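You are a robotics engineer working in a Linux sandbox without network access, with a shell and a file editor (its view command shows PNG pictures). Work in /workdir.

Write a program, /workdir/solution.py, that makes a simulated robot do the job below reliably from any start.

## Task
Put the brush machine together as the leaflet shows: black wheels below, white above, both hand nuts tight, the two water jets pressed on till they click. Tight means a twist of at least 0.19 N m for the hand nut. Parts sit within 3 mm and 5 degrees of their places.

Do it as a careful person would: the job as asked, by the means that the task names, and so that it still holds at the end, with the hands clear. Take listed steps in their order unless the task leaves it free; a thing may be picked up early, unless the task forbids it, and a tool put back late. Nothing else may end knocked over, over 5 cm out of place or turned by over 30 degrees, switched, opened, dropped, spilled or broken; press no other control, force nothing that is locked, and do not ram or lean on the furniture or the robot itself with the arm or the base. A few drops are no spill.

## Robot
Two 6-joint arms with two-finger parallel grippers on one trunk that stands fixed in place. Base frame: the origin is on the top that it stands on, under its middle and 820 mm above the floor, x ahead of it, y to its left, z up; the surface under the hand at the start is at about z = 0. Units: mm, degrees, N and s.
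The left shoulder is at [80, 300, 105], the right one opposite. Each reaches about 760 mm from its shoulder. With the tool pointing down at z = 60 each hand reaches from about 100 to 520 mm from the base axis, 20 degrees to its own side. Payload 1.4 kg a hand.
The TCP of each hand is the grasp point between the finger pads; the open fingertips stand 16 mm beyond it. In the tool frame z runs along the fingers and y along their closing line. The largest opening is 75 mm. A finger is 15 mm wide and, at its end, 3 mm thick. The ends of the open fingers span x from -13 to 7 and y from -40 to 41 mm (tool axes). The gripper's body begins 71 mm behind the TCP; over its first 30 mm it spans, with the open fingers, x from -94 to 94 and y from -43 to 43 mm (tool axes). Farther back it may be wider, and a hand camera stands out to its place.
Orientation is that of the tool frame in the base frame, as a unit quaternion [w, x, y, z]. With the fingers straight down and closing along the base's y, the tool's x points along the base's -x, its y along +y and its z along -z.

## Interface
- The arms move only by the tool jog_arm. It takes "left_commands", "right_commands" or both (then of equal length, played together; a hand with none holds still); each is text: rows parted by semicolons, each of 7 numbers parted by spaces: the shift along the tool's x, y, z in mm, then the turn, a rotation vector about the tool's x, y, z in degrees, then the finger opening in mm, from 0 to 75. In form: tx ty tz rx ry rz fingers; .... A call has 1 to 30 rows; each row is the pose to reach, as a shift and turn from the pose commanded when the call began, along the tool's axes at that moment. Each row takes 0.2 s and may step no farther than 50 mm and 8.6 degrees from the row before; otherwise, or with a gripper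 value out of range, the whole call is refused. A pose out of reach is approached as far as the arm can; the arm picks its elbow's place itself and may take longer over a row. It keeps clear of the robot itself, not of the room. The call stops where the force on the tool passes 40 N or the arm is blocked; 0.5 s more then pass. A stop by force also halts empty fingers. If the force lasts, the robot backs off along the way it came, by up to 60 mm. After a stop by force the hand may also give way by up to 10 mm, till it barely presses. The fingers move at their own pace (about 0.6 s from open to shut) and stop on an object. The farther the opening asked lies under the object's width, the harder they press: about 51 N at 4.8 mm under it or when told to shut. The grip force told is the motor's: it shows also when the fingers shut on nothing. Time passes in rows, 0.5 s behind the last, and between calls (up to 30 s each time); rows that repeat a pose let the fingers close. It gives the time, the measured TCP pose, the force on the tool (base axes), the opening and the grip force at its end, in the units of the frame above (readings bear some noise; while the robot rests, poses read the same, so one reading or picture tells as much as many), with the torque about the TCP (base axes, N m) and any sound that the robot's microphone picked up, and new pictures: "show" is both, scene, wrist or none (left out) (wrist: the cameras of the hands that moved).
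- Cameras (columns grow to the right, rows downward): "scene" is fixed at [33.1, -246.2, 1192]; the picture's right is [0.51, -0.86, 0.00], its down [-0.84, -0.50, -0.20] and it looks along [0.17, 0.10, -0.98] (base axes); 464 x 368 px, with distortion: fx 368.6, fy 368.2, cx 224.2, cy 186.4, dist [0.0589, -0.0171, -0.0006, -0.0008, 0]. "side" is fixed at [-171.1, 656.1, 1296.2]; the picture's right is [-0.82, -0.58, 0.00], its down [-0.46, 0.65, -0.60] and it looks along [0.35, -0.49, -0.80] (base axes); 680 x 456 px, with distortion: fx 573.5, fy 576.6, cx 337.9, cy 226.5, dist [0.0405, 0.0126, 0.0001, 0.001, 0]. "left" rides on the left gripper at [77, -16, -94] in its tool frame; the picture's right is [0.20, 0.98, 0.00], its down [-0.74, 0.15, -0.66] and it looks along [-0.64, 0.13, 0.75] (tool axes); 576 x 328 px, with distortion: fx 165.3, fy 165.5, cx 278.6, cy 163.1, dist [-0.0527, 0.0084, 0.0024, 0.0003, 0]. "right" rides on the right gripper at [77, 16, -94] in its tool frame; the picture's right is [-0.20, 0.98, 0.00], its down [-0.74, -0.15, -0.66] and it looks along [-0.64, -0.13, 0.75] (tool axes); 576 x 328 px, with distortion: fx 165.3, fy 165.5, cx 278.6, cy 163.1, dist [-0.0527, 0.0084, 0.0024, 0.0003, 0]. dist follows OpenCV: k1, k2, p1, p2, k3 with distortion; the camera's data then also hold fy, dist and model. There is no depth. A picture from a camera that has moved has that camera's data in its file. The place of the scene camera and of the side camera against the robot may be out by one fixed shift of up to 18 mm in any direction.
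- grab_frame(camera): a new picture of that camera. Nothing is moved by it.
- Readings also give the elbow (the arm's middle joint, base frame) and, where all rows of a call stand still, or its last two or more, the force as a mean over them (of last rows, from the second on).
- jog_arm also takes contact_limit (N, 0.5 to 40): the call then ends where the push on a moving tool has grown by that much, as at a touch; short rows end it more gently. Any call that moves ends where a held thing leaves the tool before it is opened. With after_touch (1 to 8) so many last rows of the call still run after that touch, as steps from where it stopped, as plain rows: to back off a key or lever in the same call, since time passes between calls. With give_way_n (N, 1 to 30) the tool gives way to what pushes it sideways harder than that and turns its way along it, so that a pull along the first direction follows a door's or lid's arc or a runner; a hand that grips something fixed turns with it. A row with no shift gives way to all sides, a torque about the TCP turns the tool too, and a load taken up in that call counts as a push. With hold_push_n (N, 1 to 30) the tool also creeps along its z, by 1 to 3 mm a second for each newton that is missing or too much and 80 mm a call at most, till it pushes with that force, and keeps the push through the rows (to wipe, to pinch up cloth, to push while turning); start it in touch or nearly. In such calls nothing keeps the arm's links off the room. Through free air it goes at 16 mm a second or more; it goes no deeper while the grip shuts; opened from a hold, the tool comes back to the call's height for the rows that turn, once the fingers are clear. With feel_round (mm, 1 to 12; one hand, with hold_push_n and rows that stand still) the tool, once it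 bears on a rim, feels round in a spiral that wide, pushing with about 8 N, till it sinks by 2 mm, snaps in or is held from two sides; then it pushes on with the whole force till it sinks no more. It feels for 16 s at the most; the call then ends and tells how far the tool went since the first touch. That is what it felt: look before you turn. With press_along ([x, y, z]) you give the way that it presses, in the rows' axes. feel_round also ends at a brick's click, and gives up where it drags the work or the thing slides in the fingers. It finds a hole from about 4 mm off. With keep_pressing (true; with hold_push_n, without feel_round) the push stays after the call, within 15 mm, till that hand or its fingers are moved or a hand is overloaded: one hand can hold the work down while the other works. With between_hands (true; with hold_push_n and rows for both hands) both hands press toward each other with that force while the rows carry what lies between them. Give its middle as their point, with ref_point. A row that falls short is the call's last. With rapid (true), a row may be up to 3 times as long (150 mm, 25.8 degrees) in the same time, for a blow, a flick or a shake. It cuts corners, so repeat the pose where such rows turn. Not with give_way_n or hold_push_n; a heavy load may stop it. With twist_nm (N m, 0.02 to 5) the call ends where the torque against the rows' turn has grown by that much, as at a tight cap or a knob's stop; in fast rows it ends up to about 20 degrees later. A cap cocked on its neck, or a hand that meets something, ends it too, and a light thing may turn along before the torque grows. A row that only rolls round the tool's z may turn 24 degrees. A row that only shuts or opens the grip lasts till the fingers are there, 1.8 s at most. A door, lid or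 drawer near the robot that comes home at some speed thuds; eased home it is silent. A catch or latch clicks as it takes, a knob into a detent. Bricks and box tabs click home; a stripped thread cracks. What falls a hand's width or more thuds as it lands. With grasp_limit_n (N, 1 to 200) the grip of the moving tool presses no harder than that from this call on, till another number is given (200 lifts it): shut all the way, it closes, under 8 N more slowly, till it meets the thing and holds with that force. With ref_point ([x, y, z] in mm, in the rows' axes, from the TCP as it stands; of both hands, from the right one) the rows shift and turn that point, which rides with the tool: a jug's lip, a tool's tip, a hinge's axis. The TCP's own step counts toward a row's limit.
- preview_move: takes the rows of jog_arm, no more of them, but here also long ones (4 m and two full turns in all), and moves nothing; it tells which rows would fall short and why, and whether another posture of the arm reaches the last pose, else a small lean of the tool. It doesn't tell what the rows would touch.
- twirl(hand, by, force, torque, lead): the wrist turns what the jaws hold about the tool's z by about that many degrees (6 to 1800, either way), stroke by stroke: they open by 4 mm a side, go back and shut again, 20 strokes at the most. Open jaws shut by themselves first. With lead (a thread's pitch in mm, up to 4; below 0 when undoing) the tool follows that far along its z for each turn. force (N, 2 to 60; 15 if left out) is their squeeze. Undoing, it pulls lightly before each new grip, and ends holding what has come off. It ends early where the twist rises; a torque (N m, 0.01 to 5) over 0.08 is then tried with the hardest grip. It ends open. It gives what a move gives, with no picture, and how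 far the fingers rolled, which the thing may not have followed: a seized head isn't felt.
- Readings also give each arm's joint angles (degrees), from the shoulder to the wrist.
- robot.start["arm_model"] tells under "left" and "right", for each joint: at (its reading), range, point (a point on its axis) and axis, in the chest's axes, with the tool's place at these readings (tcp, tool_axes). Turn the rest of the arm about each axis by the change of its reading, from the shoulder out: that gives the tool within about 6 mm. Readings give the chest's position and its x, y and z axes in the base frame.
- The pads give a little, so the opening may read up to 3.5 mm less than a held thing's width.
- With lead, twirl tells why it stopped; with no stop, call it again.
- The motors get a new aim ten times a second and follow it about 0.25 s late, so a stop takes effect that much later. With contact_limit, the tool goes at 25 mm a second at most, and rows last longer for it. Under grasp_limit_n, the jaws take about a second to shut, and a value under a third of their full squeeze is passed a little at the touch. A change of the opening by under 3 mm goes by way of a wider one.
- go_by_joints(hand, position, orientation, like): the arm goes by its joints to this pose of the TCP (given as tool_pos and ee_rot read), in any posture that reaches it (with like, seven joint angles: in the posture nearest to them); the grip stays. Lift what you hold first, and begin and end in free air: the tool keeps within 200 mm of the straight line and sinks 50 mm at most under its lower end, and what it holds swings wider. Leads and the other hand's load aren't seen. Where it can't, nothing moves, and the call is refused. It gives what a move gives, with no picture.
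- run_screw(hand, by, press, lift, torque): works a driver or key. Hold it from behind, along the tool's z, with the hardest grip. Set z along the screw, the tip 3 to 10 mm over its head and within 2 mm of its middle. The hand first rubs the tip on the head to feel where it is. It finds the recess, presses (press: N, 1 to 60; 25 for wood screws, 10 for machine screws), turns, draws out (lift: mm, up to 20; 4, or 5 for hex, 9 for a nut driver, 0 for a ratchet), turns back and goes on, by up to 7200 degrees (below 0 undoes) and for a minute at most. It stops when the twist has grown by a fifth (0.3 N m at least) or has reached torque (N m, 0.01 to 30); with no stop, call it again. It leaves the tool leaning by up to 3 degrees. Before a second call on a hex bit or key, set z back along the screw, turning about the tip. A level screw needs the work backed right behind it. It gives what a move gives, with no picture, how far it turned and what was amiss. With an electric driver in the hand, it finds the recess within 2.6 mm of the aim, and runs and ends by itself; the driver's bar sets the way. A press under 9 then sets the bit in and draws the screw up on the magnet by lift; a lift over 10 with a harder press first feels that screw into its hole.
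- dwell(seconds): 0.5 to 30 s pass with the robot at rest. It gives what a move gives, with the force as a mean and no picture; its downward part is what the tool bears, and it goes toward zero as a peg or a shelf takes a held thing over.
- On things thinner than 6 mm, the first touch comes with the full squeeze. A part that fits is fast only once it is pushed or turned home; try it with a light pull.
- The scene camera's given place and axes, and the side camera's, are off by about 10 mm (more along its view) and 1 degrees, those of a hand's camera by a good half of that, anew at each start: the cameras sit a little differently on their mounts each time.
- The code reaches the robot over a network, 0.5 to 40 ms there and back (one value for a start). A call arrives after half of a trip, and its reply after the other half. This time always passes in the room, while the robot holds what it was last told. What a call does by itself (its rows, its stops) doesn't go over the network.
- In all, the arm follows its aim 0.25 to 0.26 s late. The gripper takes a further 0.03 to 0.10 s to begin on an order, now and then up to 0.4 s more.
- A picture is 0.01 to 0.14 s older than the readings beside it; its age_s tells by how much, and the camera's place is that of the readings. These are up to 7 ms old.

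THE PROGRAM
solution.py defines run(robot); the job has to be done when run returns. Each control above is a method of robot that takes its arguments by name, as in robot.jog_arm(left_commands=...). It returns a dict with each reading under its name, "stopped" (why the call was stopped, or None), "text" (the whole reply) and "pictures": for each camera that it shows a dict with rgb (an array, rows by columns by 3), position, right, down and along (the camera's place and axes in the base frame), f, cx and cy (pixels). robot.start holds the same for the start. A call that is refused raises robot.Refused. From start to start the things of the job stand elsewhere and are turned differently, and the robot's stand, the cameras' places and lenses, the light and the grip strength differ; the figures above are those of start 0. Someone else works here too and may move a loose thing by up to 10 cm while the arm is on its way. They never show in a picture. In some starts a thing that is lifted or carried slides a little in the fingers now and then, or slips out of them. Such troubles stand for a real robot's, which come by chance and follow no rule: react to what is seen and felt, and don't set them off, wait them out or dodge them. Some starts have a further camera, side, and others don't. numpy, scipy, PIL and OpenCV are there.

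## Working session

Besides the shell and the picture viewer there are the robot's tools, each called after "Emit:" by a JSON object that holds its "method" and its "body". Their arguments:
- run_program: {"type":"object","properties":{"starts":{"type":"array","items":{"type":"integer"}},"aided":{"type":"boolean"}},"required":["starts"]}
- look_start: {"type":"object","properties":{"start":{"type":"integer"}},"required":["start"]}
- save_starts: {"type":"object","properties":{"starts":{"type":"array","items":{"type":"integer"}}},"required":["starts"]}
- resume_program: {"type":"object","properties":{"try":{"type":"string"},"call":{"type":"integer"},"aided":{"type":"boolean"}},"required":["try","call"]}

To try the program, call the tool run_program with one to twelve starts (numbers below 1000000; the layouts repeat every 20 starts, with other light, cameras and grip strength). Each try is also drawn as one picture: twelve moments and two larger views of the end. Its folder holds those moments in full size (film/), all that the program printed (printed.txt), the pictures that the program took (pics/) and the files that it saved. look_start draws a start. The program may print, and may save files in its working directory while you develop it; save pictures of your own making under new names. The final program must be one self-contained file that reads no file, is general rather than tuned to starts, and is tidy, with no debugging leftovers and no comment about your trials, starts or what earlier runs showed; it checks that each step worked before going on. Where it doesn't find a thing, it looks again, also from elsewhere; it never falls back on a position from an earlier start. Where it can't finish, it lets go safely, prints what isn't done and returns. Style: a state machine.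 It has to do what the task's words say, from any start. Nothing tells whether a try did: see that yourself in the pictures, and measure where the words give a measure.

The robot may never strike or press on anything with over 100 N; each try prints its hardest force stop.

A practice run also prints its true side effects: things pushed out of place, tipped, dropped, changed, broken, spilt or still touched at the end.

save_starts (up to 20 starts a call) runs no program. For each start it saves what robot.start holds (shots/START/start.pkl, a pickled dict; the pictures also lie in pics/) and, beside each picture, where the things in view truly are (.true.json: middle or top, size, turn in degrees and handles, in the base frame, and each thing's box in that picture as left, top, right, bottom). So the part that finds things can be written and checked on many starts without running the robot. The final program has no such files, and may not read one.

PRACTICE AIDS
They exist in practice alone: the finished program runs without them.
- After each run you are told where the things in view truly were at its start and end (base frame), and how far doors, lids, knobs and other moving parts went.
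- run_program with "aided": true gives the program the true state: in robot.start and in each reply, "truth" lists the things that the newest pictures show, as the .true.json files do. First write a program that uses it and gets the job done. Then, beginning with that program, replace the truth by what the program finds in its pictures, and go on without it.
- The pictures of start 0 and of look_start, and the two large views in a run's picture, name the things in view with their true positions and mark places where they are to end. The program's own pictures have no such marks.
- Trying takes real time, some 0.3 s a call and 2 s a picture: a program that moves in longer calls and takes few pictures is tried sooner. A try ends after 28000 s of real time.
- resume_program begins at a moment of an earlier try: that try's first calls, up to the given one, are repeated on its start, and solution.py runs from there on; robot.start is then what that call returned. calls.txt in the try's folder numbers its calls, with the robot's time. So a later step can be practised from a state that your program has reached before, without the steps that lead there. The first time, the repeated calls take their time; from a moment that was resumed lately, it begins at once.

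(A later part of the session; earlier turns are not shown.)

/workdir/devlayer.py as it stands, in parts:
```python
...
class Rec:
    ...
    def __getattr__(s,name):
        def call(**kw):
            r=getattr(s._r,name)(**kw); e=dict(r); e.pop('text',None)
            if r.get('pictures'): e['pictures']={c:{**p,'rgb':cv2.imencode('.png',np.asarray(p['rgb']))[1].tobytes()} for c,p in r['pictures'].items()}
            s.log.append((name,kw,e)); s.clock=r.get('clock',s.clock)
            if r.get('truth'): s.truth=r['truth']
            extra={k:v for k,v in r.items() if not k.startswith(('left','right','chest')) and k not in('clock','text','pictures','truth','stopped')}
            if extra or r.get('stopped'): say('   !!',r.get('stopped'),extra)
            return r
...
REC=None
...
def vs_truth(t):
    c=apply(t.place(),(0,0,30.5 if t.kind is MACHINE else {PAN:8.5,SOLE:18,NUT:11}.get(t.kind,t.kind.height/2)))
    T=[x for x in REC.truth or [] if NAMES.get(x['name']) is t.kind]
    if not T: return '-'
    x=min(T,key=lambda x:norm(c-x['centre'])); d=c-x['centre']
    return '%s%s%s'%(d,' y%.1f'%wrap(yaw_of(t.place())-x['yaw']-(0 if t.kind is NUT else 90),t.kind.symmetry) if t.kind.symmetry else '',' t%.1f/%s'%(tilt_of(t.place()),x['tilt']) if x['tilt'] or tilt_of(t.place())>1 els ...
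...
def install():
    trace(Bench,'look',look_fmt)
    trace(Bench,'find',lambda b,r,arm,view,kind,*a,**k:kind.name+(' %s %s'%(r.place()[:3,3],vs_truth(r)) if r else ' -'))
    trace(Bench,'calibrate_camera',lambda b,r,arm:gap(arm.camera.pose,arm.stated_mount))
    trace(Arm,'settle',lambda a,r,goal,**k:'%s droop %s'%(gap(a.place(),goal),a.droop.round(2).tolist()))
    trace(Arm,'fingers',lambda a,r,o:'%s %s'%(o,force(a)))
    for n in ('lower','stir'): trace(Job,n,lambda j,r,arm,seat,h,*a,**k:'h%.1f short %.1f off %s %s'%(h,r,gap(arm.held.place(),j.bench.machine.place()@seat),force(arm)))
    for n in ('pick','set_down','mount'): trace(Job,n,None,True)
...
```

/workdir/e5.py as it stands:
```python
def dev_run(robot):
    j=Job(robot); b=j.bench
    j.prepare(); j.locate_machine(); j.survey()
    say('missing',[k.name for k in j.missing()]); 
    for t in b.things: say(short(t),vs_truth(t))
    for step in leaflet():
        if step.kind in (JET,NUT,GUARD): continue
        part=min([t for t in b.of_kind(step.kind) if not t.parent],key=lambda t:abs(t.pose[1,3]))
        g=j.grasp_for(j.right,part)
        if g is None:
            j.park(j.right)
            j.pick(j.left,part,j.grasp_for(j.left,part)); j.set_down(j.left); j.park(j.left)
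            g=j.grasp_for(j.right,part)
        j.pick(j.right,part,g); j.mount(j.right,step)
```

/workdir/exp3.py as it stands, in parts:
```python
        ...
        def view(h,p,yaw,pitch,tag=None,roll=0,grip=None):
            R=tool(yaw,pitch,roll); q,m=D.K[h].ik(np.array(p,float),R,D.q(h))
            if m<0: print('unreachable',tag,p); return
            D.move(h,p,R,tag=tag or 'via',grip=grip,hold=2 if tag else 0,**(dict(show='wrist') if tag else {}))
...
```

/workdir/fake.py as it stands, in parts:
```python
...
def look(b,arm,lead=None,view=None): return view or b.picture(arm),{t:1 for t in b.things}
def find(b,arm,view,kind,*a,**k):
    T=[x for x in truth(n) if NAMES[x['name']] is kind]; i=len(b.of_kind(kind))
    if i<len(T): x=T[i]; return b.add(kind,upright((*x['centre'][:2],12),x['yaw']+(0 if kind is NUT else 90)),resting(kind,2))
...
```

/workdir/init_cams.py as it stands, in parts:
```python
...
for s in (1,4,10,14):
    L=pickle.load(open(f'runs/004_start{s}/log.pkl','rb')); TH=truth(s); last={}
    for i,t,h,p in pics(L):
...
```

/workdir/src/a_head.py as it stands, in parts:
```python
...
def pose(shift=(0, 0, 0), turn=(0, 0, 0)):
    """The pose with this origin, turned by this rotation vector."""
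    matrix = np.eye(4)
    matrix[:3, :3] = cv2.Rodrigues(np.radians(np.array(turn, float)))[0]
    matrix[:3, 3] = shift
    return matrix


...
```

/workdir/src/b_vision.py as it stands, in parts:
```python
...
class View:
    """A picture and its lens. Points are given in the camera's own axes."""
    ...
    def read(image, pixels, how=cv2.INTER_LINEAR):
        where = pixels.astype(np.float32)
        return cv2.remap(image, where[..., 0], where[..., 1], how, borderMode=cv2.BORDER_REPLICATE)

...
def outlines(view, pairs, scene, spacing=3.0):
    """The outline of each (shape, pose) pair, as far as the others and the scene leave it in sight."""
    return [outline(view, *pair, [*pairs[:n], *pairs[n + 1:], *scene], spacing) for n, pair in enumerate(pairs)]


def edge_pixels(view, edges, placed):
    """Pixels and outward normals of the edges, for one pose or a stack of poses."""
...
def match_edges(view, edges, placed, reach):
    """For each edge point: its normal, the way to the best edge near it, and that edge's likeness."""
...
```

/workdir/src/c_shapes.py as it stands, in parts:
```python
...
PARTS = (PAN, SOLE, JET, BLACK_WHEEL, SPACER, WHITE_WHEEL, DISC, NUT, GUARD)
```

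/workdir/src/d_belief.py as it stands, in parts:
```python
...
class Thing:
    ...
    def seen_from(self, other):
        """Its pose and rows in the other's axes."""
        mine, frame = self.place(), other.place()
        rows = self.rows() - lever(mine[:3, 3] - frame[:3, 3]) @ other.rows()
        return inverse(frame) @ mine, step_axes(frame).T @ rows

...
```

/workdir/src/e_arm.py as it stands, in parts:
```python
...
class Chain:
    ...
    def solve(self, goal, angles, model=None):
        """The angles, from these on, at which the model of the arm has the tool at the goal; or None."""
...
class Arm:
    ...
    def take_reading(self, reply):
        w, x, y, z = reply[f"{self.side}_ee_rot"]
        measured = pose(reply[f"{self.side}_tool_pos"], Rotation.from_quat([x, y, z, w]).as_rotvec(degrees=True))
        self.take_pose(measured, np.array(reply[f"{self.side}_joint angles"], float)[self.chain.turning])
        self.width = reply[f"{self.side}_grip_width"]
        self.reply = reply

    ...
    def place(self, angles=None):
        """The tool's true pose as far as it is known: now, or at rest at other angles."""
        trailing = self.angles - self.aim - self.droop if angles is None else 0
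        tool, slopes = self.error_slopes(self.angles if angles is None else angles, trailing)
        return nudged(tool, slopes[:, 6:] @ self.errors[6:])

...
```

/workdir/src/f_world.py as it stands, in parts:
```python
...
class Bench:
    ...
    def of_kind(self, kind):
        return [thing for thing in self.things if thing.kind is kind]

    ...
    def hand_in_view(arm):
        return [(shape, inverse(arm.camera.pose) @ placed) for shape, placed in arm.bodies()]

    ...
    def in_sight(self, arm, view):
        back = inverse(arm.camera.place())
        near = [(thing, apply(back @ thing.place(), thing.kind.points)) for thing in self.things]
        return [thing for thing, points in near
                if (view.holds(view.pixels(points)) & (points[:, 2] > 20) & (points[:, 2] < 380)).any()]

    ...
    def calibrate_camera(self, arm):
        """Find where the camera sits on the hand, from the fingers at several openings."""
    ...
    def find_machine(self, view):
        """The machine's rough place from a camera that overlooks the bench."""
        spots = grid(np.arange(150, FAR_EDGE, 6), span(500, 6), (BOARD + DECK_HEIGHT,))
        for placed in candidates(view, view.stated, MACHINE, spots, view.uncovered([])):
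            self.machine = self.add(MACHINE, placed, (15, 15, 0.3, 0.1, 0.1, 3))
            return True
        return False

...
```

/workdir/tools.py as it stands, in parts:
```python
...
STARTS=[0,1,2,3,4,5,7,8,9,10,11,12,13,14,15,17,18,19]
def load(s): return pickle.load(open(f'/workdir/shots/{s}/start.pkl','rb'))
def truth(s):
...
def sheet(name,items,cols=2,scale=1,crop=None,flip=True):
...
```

```bash
cd /workdir; cat > offl.py <<'E'
import sys, pickle, numpy as np, glob
from tools import load, truth, sheet, save, STARTS, pics
import subprocess
src=''.join(open(f).read() for f in sorted(glob.glob('/workdir/src/*.py')))+open('/workdir/devlayer.py').read()
open('/workdir/tmp/built.py','w').write(src); exec(compile(src,'/workdir/tmp/built.py','exec'))
def overlay(view,pairs,scene=(),scale=2,crop=None,gamma=1,flip=True):
    im=(255*(view.rgb/255)**gamma).astype(np.uint8); im=cv2.resize(im,None,fx=scale,fy=scale,interpolation=cv2.INTER_CUBIC)
    for e,(s,T) in zip(outlines(view,pairs,scene),pairs):
        if not len(e.points): continue
        px=edge_pixels(view,e,T)[0]; nr,way,m=match_edges(view,e,T,1)
        for p,w,mm in zip(px,way,m):
            cv2.circle(im,tuple(np.round(((p+.5)*scale-.5)*4).astype(int)),4,(0,255,0) if abs(w)<1.2 and mm>.25 else (255,0,255),-1,cv2.LINE_AA,2)
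    if crop: im=im[int(crop[1]*scale):int(crop[3]*scale),int(crop[0]*scale):int(crop[2]*scale)]
    return np.ascontiguousarray(im[::-1,::-1]) if flip else im
def draw(b,arm,view,**k):
    return overlay(view,[(t.kind.shape,t.seen_from(arm.camera)[0]) for t in b.in_sight(arm,view)],b.hand_in_view(arm),**k)
E
cat > t_vis.py <<'E'
exec(open('offl.py').read())
import types
install(); it=[]
for s in map(int,sys.argv[1:]):
    L=pickle.load(open(f'runs/004_start{s}/log.pkl','rb')); E={e['tag']:e for e in L['log']}
    class R:
        start=L['start']; queue=[]
        def grab_frame(self,camera): return self.cur
    r=R(); REC=types.SimpleNamespace(log=[],clock=0,truth=truth(s)); b=Bench(r); t0=time.time()
    def at(arm,tag):
        r.cur=E[tag]; arm.take_reading(r.cur); p,Rm=r.cur['cmd'][arm.side]; T=pose(p); T[:3,:3]=Rm; arm.aim=arm.chain.solve(T,arm.angles)
    for arm in (b.right,b.left):
        arm.fingers=lambda o,arm=arm:at(arm,'f%s%d'%(arm.side[0],o)); b.calibrate_camera(arm)
    b.find_machine(View(L['start']['pictures']['scene'])); print('scene',vs_truth(b.machine))
    for arm,tags in ((b.right,('b4','b9','b11','b1')),(b.left,('lb1','lm1'))):
        for t in tags: at(arm,t); v,_=b.look(arm,b.machine)
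    for arm,tags in ((b.right,('sv2','sv5','sv1')),(b.left,('lv2','lv1'))):
        for t in tags:
            at(arm,t); v,_=b.look(arm)
            for k in PARTS:
                for _ in range(k.count-len(b.of_kind(k))): b.find(arm,v,k,arm.place()[:2,3]+(50,0),260)
            b.look(arm,view=v)
            if t in('sv2','lv2'): it.append((t,draw(b,arm,v,scale=1.5)))
    print('time',time.time()-t0)
sheet('a.png',it,2,flip=False)
E
python3 t_vis.py 1 14 2>&1 | grep -v ' -$'| cut -c1-200
```

```text
0 0   calibrate_camera [ 5.  -0.2 -9.6  0.5 -0.4 -0.2]
0 0   calibrate_camera [-8.8  3.6 12.4 -0.5  0.2  0.4]
scene [12.  34.  -0.5] y0.0
0 0   look r macbas:0.94 | macbas[ 6.9 10.9 -0.5] y1.4
0 0   look r macbas:0.89 | macbas[ 7.3 12.2 -0.5] y0.9
0 0   look r macbas:0.86 | macbas[ 6.8 11.2 -0.5] y0.5
0 0   look r macbas:0.84 | macbas[ 7.9 14.3 -0.5] y0.9
0 0   look l macbas:0.91 | macbas[ 7.   9.2 -0.5] y0.7
0 0   look l macbas:0.90 | macbas[ 6.9  7.5 -0.5] y0.8
0 0   look r macbas:0.92 | macbas[ 7.3  8.1 -0.5] y0.9
0 0   find sole brush [ 433.5 -352.3   12. ] [9.5 8.7 0. ] y0.3
0 0   find white wheel [ 440.  -545.9   12. ] [11.   8.1 -0.1]
0 0   find white wheel [ 438.  -440.5   12. ] [ 9.   8.5 -0.1]
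0 0   find clamp disc [ 340.4 -448.6   12. ] [ 9.4  7.4 -0.5]
0 0   find clamp disc [ 336.5 -370.    12. ] [ 5.5  6.  -0.5]
0 0   find hand nut [ 277.8 -470.    12. ] [10.8  6.   0. ] y1.1
0 0   find hand nut [ 278.8 -550.6   12. ] [11.8  5.4  0. ] y5.8
0 0   find splash guard [ 527.8 -424.2   12. ] [ 8.8 41.8 -0.5] y0.5
0 0   look r macbas:0.93 solbru:0.90 whiwhe:0.84 whiwhe:0.82 cladis:0.83 cladis:0.56 hannut:0.97 hannut:0.85 splgua:0.62 | macbas[ 6.9  8.3 -0.5] y0.9
0 0   look r macbas:0.86 solbru:0.90 whiwhe:0.79 whiwhe:0.80 cladis:0.79 hannut:0.91 splgua:0.67 | macbas[ 6.6  8.1 -0.5] y0.8
0 0   look r macbas:0.86 solbru:0.91 whiwhe:0.79 whiwhe:0.80 cladis:0.78 hannut:0.91 splgua:0.67 | macbas[ 6.6  8.  -0.5] y0.8
0 0   look r macbas:0.83 solbru:1.00 whiwhe:0.80 whiwhe:0.94 splgua:0.69 | macbas[ 6.5  8.1 -0.5] y0.8
0 0   look r macbas:0.83 solbru:1.00 whiwhe:0.80 whiwhe:0.94 splgua:0.69 | macbas[ 6.5  8.1 -0.5] y0.8
0 0   look l macbas:1.00 | macbas[ 6.3  8.1 -0.5] y0.8
0 0   find splash pan [463.5 365.7  12. ] [-6.5 19.7 -0.5] y1.1
0 0   find water jet [278.6 220.9  12. ] [-1.4 10.9  0. ]
0 0   find water jet [274.6 275.2  12. ] [-2.4 10.2  0. ]
0 0   find black wheel [357.4 295.8  12. ] [-2.6 10.8 -0.1]
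0 0   find black wheel [348.9 414.6  12. ] [-4.1  9.6 -0.1]
0 0   find spacer ring [270.7 339.8  12. ] [-2.3  9.8  0. ]
0 0   find spacer ring [265.5 408.7  12. ] [-4.5  8.7  0. ]
0 0   look l macbas:1.00 splpan:0.86 watjet:0.92 watjet:0.95 blawhe:0.98 blawhe:0.96 sparin:0.96 sparin:0.80 | macbas[ 6.3  8.1 -0.5] y0.8
0 0   look l splpan:0.87 blawhe:0.95 blawhe:0.91 | 
0 0   look l splpan:0.87 blawhe:0.95 blawhe:0.91 | 
time 11.53323221206665
0 0   calibrate_camera [-1.1 -1.7  3.9 -0.4 -0.2  0.3]
0 0   calibrate_camera [ 6.7 -1.9 -5.2  0.   0.1  0. ]
scene [-12.  -20.   -0.5] y0.0
0 0   look r macbas:0.94 | macbas[-3.5 -7.  -0.5] y-0.6
0 0   look r macbas:0.91 | macbas[-1.3 -5.8 -0.5] y-1.5
0 0   look r macbas:0.88 | macbas[ 0.6 -6.7 -0.5] y-1.0
0 0   look r macbas:0.90 | macbas[ 3.1 -2.8 -0.5] y-0.2
0 0   look l macbas:0.92 | macbas[ 2.6 -3.7 -0.5] y-0.3
0 0   look l macbas:0.89 | macbas[ 2.3 -3.8 -0.5] y-0.2
0 0   look r macbas:0.94 | macbas[ 2.2 -3.8 -0.5] y-0.1
0 0   find sole brush [ 425.4 -366.1   12. ] [ 1.4 -5.1  0. ] y-0.7
0 0   find white wheel [ 429.  -560.2   12. ] [ 0.  -6.2 -0.1]
0 0   find white wheel [ 429.7 -454.6   12. ] [ 0.7 -5.6 -0.1]
0 0   find clamp disc [ 331.1 -381.2   12. ] [ 0.1 -5.2 -0.5]
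0 0   find clamp disc [ 330.6 -461.1   12. ] [-0.4 -5.1 -0.5]
0 0   find hand nut [ 267.2 -481.4   12. ] [ 0.2 -5.4  0. ] y-1.4
0 0   find hand nut [ 267.1 -561.7   12. ] [ 0.1 -5.7  0. ] y1.1
0 0   find splash guard [ 516.8 -450.    12. ] [-2.2 16.  -0.5] y0.3
0 0   look r macbas:0.94 solbru:0.83 whiwhe:0.85 whiwhe:0.85 cladis:0.88 cladis:0.89 hannut:0.98 hannut:0.90 splgua:0.59 | macbas[ 2.  -3.9 -0.5] y-0.2
0 0   look r macbas:0.89 solbru:0.91 whiwhe:0.83 whiwhe:0.81 cladis:0.81 cladis:0.85 splgua:0.74 | macbas[ 2.  -3.8 -0.6] y-0.2
0 0   look r macbas:0.89 solbru:0.90 whiwhe:0.83 whiwhe:0.81 cladis:0.77 cladis:0.85 splgua:0.74 | macbas[ 2.  -3.8 -0.6] y-0.2
0 0   look r macbas:0.93 solbru:1.00 whiwhe:0.84 whiwhe:0.95 splgua:0.74 | macbas[ 2.  -3.9 -0.5] y-0.2
0 0   look r macbas:0.93 solbru:1.00 whiwhe:0.84 whiwhe:0.96 splgua:0.74 | macbas[ 2.  -4.  -0.5] y-0.2
0 0   look l macbas:1.00 | macbas[ 2.2 -4.  -0.5] y-0.2
0 0   find splash pan [438.  338.2  12. ] [-2.  -0.8 -0.5] y0.3
0 0   find water jet [255.4 241.3  12. ] [ 0.4 -0.7  0. ]
0 0   find water jet [263.3 187.   12. ] [ 0.3 -0.   0. ]
0 0   find black wheel [336.4 267.6  12. ] [ 0.4 -1.4 -0.1]
0 0   find black wheel [319.2 385.4  12. ] [ 0.2 -1.6 -0.1]
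0 0   find spacer ring [246.6 305.   12. ] [ 0.6 -1.   0. ]
0 0   find spacer ring [236.5 373.6  12. ] [ 0.5 -1.4  0. ]
0 0   look l macbas:1.00 splpan:0.89 watjet:0.86 watjet:0.88 blawhe:1.00 blawhe:0.96 sparin:0.96 sparin:0.77 | macbas[ 2.  -4.3 -0.5] y-0.2
0 0   look l splpan:0.83 blawhe:0.95 blawhe:0.89 | 
0 0   look l splpan:0.82 blawhe:0.95 blawhe:0.89 | 
time 11.42369270324707
```

```bash
cd /workdir && ls && wc -l src/*.py devlayer.py e5.py && cat src/a_head.py src/b_vision.py
```

```text
armerr.py
armerr2.py
ba0.py
ba_dims.py
bin.py
build.sh
colours.py
dev.py
devlayer.py
e5.py
exp1.py
exp2.py
exp3.py
exp4.py
fake.py
fit_fingers.py
init_cams.py
kin.py
models.py
off.py
offl.py
old
pics
reach.py
reach2.py
runs
shots
show_cams.py
solution.py
src
start0
stiff.py
t_vis.py
tmp
tools.py
  110 src/a_head.py
  327 src/b_vision.py
  135 src/c_shapes.py
   81 src/d_belief.py
  233 src/e_arm.py
  210 src/f_world.py
  220 src/g_job.py
   54 devlayer.py
   14 e5.py
 1384 total
import itertools
from collections import namedtuple
from functools import cached_property

import cv2
import numpy as np
from scipy.linalg import block_diag
from scipy.spatial import ConvexHull
from scipy.spatial.transform import Rotation

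# ---------------------------------------------------------------------------
# Poses (4 x 4 matrices; mm and degrees)
# ---------------------------------------------------------------------------


def pose(shift=(0, 0, 0), turn=(0, 0, 0)):
    """The pose with this origin, turned by this rotation vector."""
    matrix = np.eye(4)
    matrix[:3, :3] = cv2.Rodrigues(np.radians(np.array(turn, float)))[0]
    matrix[:3, 3] = shift
    return matrix


def inverse(matrix):
    result = np.eye(4)
    result[:3, :3] = matrix[:3, :3].T
    result[:3, 3] = -matrix[:3, :3].T @ matrix[:3, 3]
    return result


def apply(matrix, points):
    return np.asarray(points, float) @ matrix[:3, :3].T + matrix[:3, 3]


def from_axes(origin, axes):
    matrix = pose(origin)
    matrix[:3, :3] = Rotation.from_matrix(np.array(axes, float).T).as_matrix()
    return matrix


def turn_of(matrix):
    return np.degrees(cv2.Rodrigues(np.ascontiguousarray(matrix[:3, :3]))[0][:, 0])


def yaw_of(matrix):
    return np.degrees(np.arctan2(matrix[1, 0] - matrix[0, 1], matrix[0, 0] + matrix[1, 1]))


def tilt_of(matrix):
    return np.degrees(np.arccos(np.clip(matrix[2, 2], -1, 1)))


def upright(position=(0, 0, 0), yaw=0.0):
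    return pose(position, (0, 0, yaw))


def leaning(position, yaw, pitch):
    """A tool pose that closes level, its fingers swung from straight down toward the yaw by the pitch."""
    return upright(position, yaw) @ pose(turn=(0, 180 - pitch, 0))


def nudged(matrix, step):
    """The pose shifted by step[:3] and turned about its origin by step[3:], in the outer axes."""
    result = pose(turn=step[3:6]) @ matrix
    result[:3, 3] = matrix[:3, 3] + step[:3]
    return result


def shifted(matrix, x=0.0, y=0.0, z=0.0):
    return pose((x, y, z)) @ matrix


def gap(target, source):
    """The step that nudges source onto target."""
    return np.concatenate([target[:3, 3] - source[:3, 3], turn_of(target @ inverse(source))])


def lever(offset):
    """Turns a small step about one point into the same step about a point at this offset from it."""
    x, y, z = np.radians(offset)
    matrix = np.eye(6)
    matrix[:3, 3:] = ((0, z, -y), (-z, 0, x), (y, -x, 0))
    return matrix


def step_axes(matrix):
    """Turns a step given in the pose's own axes into the outer axes."""
    return np.kron(np.eye(2), matrix[:3, :3])


def norm(vector):
    return float(np.linalg.norm(vector))


def wrap(angle, period=360.0):
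    return (angle + period / 2) % period - period / 2


def spread(*sigmas):
    return np.diag(np.square(np.array(sigmas, float)))


def grid(*axes):
    return np.stack(np.meshgrid(*axes, indexing="ij"), -1).reshape(-1, len(axes)).astype(float)


def span(half, step):
    return np.arange(-int(half / step), int(half / step) + 1) * float(step)


# ---------------------------------------------------------------------------
# Seeing: shapes made of convex bodies, fitted to the edges in a picture
# ---------------------------------------------------------------------------

# What falls off across a body's outline, as weights on red, green and blue.
CONTRAST = {
    "teal": (-1.0, 0.5, 0.5),
    "red": (0.9, -0.9, 0.0),
    "yellow": (0.5, 0.3, -0.8),
    "orange": (0.7, 0.0, -0.7),
    "blue": (-0.8, 0.0, 0.8),
    "dark": (-0.33, -0.34, -0.33),
    "light": (0.33, 0.34, 0.33),
    "any": (0.0, 0.0, 0.0),
}


class Body:
    """The hull of some points, grown by a rounding radius. With no contrast it shows no outline."""

    def __init__(self, points, contrast=None, weight=1.0, rounding=0.0, solid=True):
        self.points = np.array(points, float)
        self.contrast, self.weight, self.rounding, self.solid = contrast, weight, rounding, solid
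        self.centre = self.points.mean(0)
        self.radius = np.linalg.norm(self.points - self.centre, axis=1).max() + rounding

    @cached_property
    def planes(self):
        return np.unique(ConvexHull(self.points).equations.round(5), axis=0)

    def distance(self, points):
        """How far each point lies outside the body, at the least."""
        return (points @ self.planes[:, :3].T + self.planes[:, 3]).max(1) - self.rounding

    def filling(self, spacing):
        """The body's corners and a lattice of points inside it."""
        bounds = zip(self.points.min(0) - self.rounding, self.points.max(0) + self.rounding)
        lattice = grid(*(np.linspace(low, high, int((high - low) / spacing) + 2) for low, high in bounds))
        return np.vstack([self.points, lattice[self.distance(lattice) < 0.5]])

    def hides(self, eye, points, margin):
        """Which points lie behind the body, or within the margin of its shadow."""
        hidden = np.zeros(len(points), bool)
        if not self.solid:
            return hidden
        rays, offset = points - eye, self.centre - eye
        along = np.clip(rays @ offset / (rays ** 2).sum(1), 0, 1)
        near = np.linalg.norm(rays * along[:, None] - offset, axis=1) < self.radius + margin
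        if not near.any():
            return hidden
        rate = rays[near] @ self.planes[:, :3].T + 1e-9
        depth = self.planes[:, :3] @ eye + self.planes[:, 3] - self.rounding
        for grow in (-0.4 - self.rounding / 2, margin):
            cross = (grow - depth) / rate
            enter = np.where(rate < 0, cross, 0).max(1)
            leave = np.where(rate > 0, cross, np.inf).min(1)
            hidden[near] |= (enter < leave) & ((enter if grow < 0 else leave) < 1)
        return hidden


class View:
    """A picture and its lens. Points are given in the camera's own axes."""

    def __init__(self, picture):
        self.rgb = np.asarray(picture["rgb"], np.float32)
        self.size = np.array(self.rgb.shape[1::-1])
        self.focal = np.array([picture["f"], picture.get("fy", picture["f"])], float)
        self.centre = np.array([picture["cx"], picture["cy"]], float)
        self.dist = np.array(picture.get("dist", np.zeros(5)), float)
        self.widest = 2 * ((self.size / 2 / self.focal) ** 2).sum()
        self.stated = from_axes(picture["position"], [picture[axis] for axis in ("right", "down", "along")])
        self.slopes = {}

    def pixels(self, points):
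        flat = np.clip(points[..., :2] / np.maximum(points[..., 2:], 1e-3), -4, 4)
        x, y = flat[..., 0], flat[..., 1]
        k1, k2, p1, p2, k3 = self.dist
        square = x * x + y * y
        capped = np.minimum(square, self.widest)
        scale = 1 + capped * (k1 + capped * (k2 + capped * k3))
        bent = np.stack([x * scale + 2 * p1 * x * y + p2 * (square + 2 * x * x),
                         y * scale + 2 * p2 * x * y + p1 * (square + 2 * y * y)], -1)
        return bent * self.focal + self.centre

    def holds(self, pixels, border=3):
        return ((pixels >= border) & (pixels <= self.size - 1 - border)).all(-1)

    @staticmethod
    def read(image, pixels, how=cv2.INTER_LINEAR):
        where = pixels.astype(np.float32)
        return cv2.remap(image, where[..., 0], where[..., 1], how, borderMode=cv2.BORDER_REPLICATE)

    @cached_property
    def hues(self):
        """Each pixel's red over green, green over blue, and brightness, against the picture's white."""
        smooth = cv2.GaussianBlur(self.rgb, (0, 0), 1)
        grey = smooth.mean(2)
        colour = (smooth + 1) / smooth[grey >= np.percentile(grey, 88)].mean(0)
        return np.dstack([-np.diff(colour, axis=2) / colour.sum(2, keepdims=True), colour.mean(2)])

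    def tint(self, colour):
        """How like the colour (its hues and their tolerances) each pixel is, from 0 to 1."""
        hues, tolerances = colour
        return np.exp(-0.5 * (((self.hues - hues) / tolerances) ** 4).sum(2)).astype(np.float32)

    def uncovered(self, scene):
        """A mask of the pixels that none of the scene's (shape, pose) pairs covers."""
        mask = np.ones(self.rgb.shape[:2], np.uint8)
        for shape, placed in scene:
            for body in shape:
                corners = self.pixels(apply(placed, body.points)).astype(np.int32)
                cv2.fillConvexPoly(mask, cv2.convexHull(corners), 0)
        return cv2.erode(mask, np.ones((5, 5), np.uint8))

    def edge_strength(self, pixels, normals, contrast, blur):
        """How sharply the given contrast falls off along the normals, against the local brightness."""
        if blur not in self.slopes:
            smooth = cv2.GaussianBlur(self.rgb, (0, 0), blur)
            light = cv2.GaussianBlur(self.rgb.mean(2), (0, 0), 6)[..., None] + 50
            gain = np.float32(np.hypot(blur, 1.0) * 2.5 / 8) / light
            self.slopes[blur] = [cv2.Sobel(smooth, -1, *axis) * gain for axis in ((1, 0), (0, 1))]
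        how = cv2.INTER_CUBIC if blur <= 1 else cv2.INTER_LINEAR
        right, down = (self.read(slope, pixels, how) for slope in self.slopes[blur])
        across = right * normals[..., :1] + down * normals[..., 1:]
        along = down * normals[..., :1] - right * normals[..., 1:]
        signed = -(across * contrast).sum(-1) - 0.5 * np.abs((along * contrast).sum(-1))
        unsigned = (np.linalg.norm(across, axis=-1) - 0.5 * np.linalg.norm(along, axis=-1)) / 2
        return np.maximum(np.where(contrast.any(-1), signed, unsigned), 0)


Outline = namedtuple("Outline", "points outward contrast weight body")


def joined(outlines):
    return Outline(*(np.concatenate(column) for column in zip(*outlines)))


def body_outline(view, body, placed, spacing):
    """Evenly spaced points on the body's silhouette, and the way out from each, in its own axes."""
    seen = apply(placed, body.points)
    front = np.flatnonzero(seen[:, 2] > 15)
    if len(front) < 3:
        return np.zeros((0, 3)), np.zeros((0, 3))
    flat = seen[front, :2] / seen[front, 2:]
    rim = cv2.convexHull(flat.astype(np.float32), returnPoints=False)[:, 0]
    start, end = front[rim], front[np.roll(rim, -1)]
    lengths = np.linalg.norm(view.pixels(seen[end]) - view.pixels(seen[start]), axis=1) + 1e-6
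    count = max(int(lengths.sum() / spacing), 10)
    place = np.interp((np.arange(count) + 0.5) * lengths.sum() / count,
                      np.r_[0, np.cumsum(lengths)], np.arange(len(rim) + 1))
    start, end, part = start[place.astype(int)], end[place.astype(int)], place % 1
    part = part * seen[start, 2] / (part * seen[start, 2] + (1 - part) * seen[end, 2])
    side = body.points[end] - body.points[start]
    points = body.points[start] + part[:, None] * side
    outward = np.cross(side, points - inverse(placed)[:3, 3])
    outward /= np.linalg.norm(outward, axis=1, keepdims=True) + 1e-9
    outward *= np.sign(((points - body.centre) * outward).sum(1, keepdims=True))
    return points + body.rounding * outward, outward


def hidden_by(scene, points, margin=1.5):
    """Which points (camera axes) are hidden by any of the scene's (shape, pose) pairs."""
    hidden = np.zeros(len(points), bool)
    for shape, placed in scene:
        back = inverse(placed)
        local = apply(back, points)
        for body in shape:
            hidden |= body.hides(back[:3, 3], local, margin)
    return hidden


def outline(view, shape, placed, scene=(), spacing=3.0, whole=False):
    """The visible edges of a shape; with whole, also those that fall outside the picture."""
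    eye, found = inverse(placed)[:3, 3], []
    for number, body in enumerate(shape):
        if body.contrast:
            points, outward = body_outline(view, body, placed, spacing)
            free = np.ones(len(points), bool)
            for other in shape:
                if other is not body and other.contrast == body.contrast != "any" and body.solid:
                    free &= ~other.hides(eye, eye + 3 * (points + outward - eye), 0)
            ones = np.ones(free.sum())
            found.append((points[free], outward[free], np.outer(ones, CONTRAST[body.contrast]),
                          ones * body.weight, np.full(len(ones), number)))
    edges = joined(found)
    seen = apply(placed, edges.points)
    keep = (seen[:, 2] > 15) & (whole | view.holds(view.pixels(seen)))
    if keep.any():
        keep[keep] = ~hidden_by([(shape, placed), *scene], seen[keep])
    return Outline(*(column[keep] for column in edges))


def outlines(view, pairs, scene, spacing=3.0):
    """The outline of each (shape, pose) pair, as far as the others and the scene leave it in sight."""
    return [outline(view, *pair, [*pairs[:n], *pairs[n + 1:], *scene], spacing) for n, pair in enumerate(pairs)]


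def edge_pixels(view, edges, placed):
    """Pixels and outward normals of the edges, for one pose or a stack of poses."""
    axes, origin = np.swapaxes(placed[..., :3, :3], -1, -2), placed[..., None, :3, 3]
    seen = edges.points @ axes + origin
    pixels = view.pixels(seen)
    along = view.pixels(seen + 0.1 * np.cross(edges.outward @ axes, seen / np.maximum(seen[..., 2:], 1))) - pixels
    normals = np.stack([-along[..., 1], along[..., 0]], -1)
    return pixels, normals / (np.linalg.norm(normals, axis=-1, keepdims=True) + 1e-9)


def edge_slopes(view, edges, placed, normals):
    """How many pixels each edge point moves along its normal for a small step of its shape."""
    seen = apply(placed, edges.points)
    moved = view.pixels(seen + 0.01 * np.eye(3)[:, None]) - view.pixels(seen)
    slope = (moved * normals).sum(-1).T / 0.01
    return np.hstack([slope, np.radians(np.cross(seen - placed[:3, 3], slope))])


def likeness(strength):
    return strength / (strength + 0.08)


def score_poses(view, edges, poses, blur, mask=None):
    """For each pose, how well the edges lie on the picture's own, from 0 to 1."""
    scores = []
    for chunk in np.array_split(poses, 1 + len(poses) // 200):
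        pixels, normals = edge_pixels(view, edges, chunk)
        weight = edges.weight * view.holds(pixels)
        if mask is not None:
            weight = weight * view.read(mask, pixels, cv2.INTER_NEAREST)
        match = likeness(view.edge_strength(pixels, normals, edges.contrast, blur))
        scores.append((match * weight).sum(1) / (weight.sum(1) + 0.15 * edges.weight.sum()))
    return np.concatenate(scores)


def best_step(view, edges, placed, covariance):
    """The step within the covariance that lays the edges best, searched along the ways that show most."""
    slopes = edge_slopes(view, edges, placed, edge_pixels(view, edges, placed)[1])
    root = np.linalg.cholesky(covariance)
    _, shows, ways = np.linalg.svd(slopes @ root / np.sqrt(len(slopes)), full_matrices=False)
    pitch = max(1.5, np.prod(np.maximum(6 * shows[:3], 1.5)) ** (1 / 3) / 17)
    amounts = grid(*(span(3 * pixels, pitch) / pixels for pixels in shows[:3]))
    steps = amounts @ ways[:3] @ root.T
    scores = score_poses(view, edges, np.array([nudged(placed, step) for step in steps]), 2.5 if pitch > 2 else 1.5)
    return steps[(scores * (1 - 0.02 * (amounts ** 2).sum(1))).argmax()]


def match_edges(view, edges, placed, reach):
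    """For each edge point: its normal, the way to the best edge near it, and that edge's likeness."""
    pixels, normals = edge_pixels(view, edges, placed)
    steps = np.arange(-np.ceil(4 * reach) - 2, np.ceil(4 * reach) + 3) / 2
    strength = view.edge_strength(pixels[:, None] + steps[:, None] * normals[:, None], normals[:, None],
                                  edges.contrast[:, None], 0.6 if reach < 2.5 else 1.0)
    before, middle, after = strength[:, :-2], strength[:, 1:-1], strength[:, 2:]
    peaks = likeness(middle) * ((middle >= before) & (middle > after))
    best = np.arange(len(pixels)), (peaks * np.exp(-0.5 * (steps[1:-1] / reach) ** 2)).argmax(1)
    bend = np.minimum(before[best] - 2 * middle[best] + after[best], -1e-9)
    way = steps[1:-1][best[1]] + 0.25 * np.clip((before[best] - after[best]) / bend, -1, 1)
    return normals, way, peaks[best]


Fit = namedtuple("Fit", "steps covariance support counts")


def fit(view, pairs, covariance, scene=(), reaches=(4, 3, 2, 1.5, 1, 1)):
    """Find a step for each (shape, pose) pair, within their joint covariance, that suits the picture.

    Each outline may also seem a fraction of a pixel too fat or thin. Its support tells which share
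    of it has an edge under it in the end, its count how much of it is in sight.
    """
    number, size = len(pairs), len(covariance)
    prior = block_diag(np.linalg.inv(covariance), np.eye(number) / 0.3 ** 2)
    values, information = np.zeros(size + number), prior
    support, counts = np.zeros(number), np.zeros(number)
    for turn, reach in enumerate(reaches):
        moved = [(shape, nudged(placed, values[6 * n:6 * n + 6])) for n, (shape, placed) in enumerate(pairs)]
        if turn % 2 == 0:
            in_sight = outlines(view, moved, scene)
        rows = []
        for n, edges in enumerate(in_sight):
            counts[n] = edges.weight.sum()
            if counts[n]:
                normals, way, match = match_edges(view, edges, moved[n][1], reach)
                slope = np.zeros((len(way), len(values)))
                slope[:, 6 * n:6 * n + 6] = edge_slopes(view, edges, moved[n][1], normals)
                slope[:, size + n] = 1
                miss = way - values[size + n]
                support[n] = (edges.weight * np.minimum(match / 0.4, 1) * (np.abs(miss) < 1.2)).sum() / counts[n]
                rows.append((slope, miss, edges.weight * match))
        if not rows:
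            break
        slope, miss, weight = (np.concatenate(column) for column in zip(*rows))
        step = np.zeros(len(values))
        for _ in range(5):
            trust = weight / (1 + ((miss - slope @ step) / (0.7 * reach)) ** 2) ** 2 / (1.5 * reach)
            information = prior + slope.T @ (slope * trust[:, None])
            step = np.linalg.solve(information, slope.T @ (trust * miss) - prior @ values)
        values = values + step
    return Fit(values[:size], np.linalg.inv(information)[:size, :size], support, counts)


def candidates(view, camera, kind, spots, mask):
    """Upright poses on the given spots at which the picture shows the kind's colour and outline, best first."""
    back, tint = inverse(camera), view.tint(kind.colour)
    yaw_step = np.clip(600 / kind.reach, 4, 20)
    yaws = span(kind.symmetry / 2, yaw_step) if kind.symmetry else [0]
    tinted = []
    for yaw in yaws:
        probes = apply(upright(yaw=yaw), np.vstack([kind.probes, kind.surroundings]))
        pixels = view.pixels(apply(back, spots[:, None] + probes))
        shown = view.holds(pixels) * view.read(mask, pixels, cv2.INTER_NEAREST)
        inside, outside = np.split(view.read(tint, pixels) * shown, [len(kind.probes)], 1)
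        inside = inside.sum(1) / np.maximum(shown[:, :len(kind.probes)].sum(1), 0.7 * len(kind.probes))
        tinted.append(np.c_[spots, np.full(len(spots), yaw), inside, inside - 0.5 * outside.mean(1)][inside > 0.4])
    tinted = np.vstack(tinted)
    tinted = tinted[np.argsort(-tinted[:, 5])[:3000]]
    tiles, tile_of = np.unique(np.c_[tinted[:, :2] // 70, tinted[:, 3] // 25], axis=0, return_inverse=True)
    scores = np.zeros(len(tinted))
    for tile in range(len(tiles)):
        members = np.flatnonzero(tile_of.ravel() == tile)
        poses = np.array([back @ upright(row[:3], row[3]) for row in tinted[members]])
        edges = outline(view, kind.shape, poses[0], spacing=2 + kind.reach / 25, whole=True)
        if len(edges.points):
            scores[members] = score_poses(view, edges, poses, 1.5, mask) * np.sqrt(tinted[members, 4])
    while len(scores) and scores.max() > 0.12:
        best = tinted[scores.argmax()]
        yield upright(best[:3], best[3])
        scores[np.linalg.norm(tinted[:, :2] - best[:2], axis=1) < 15] = 0
```

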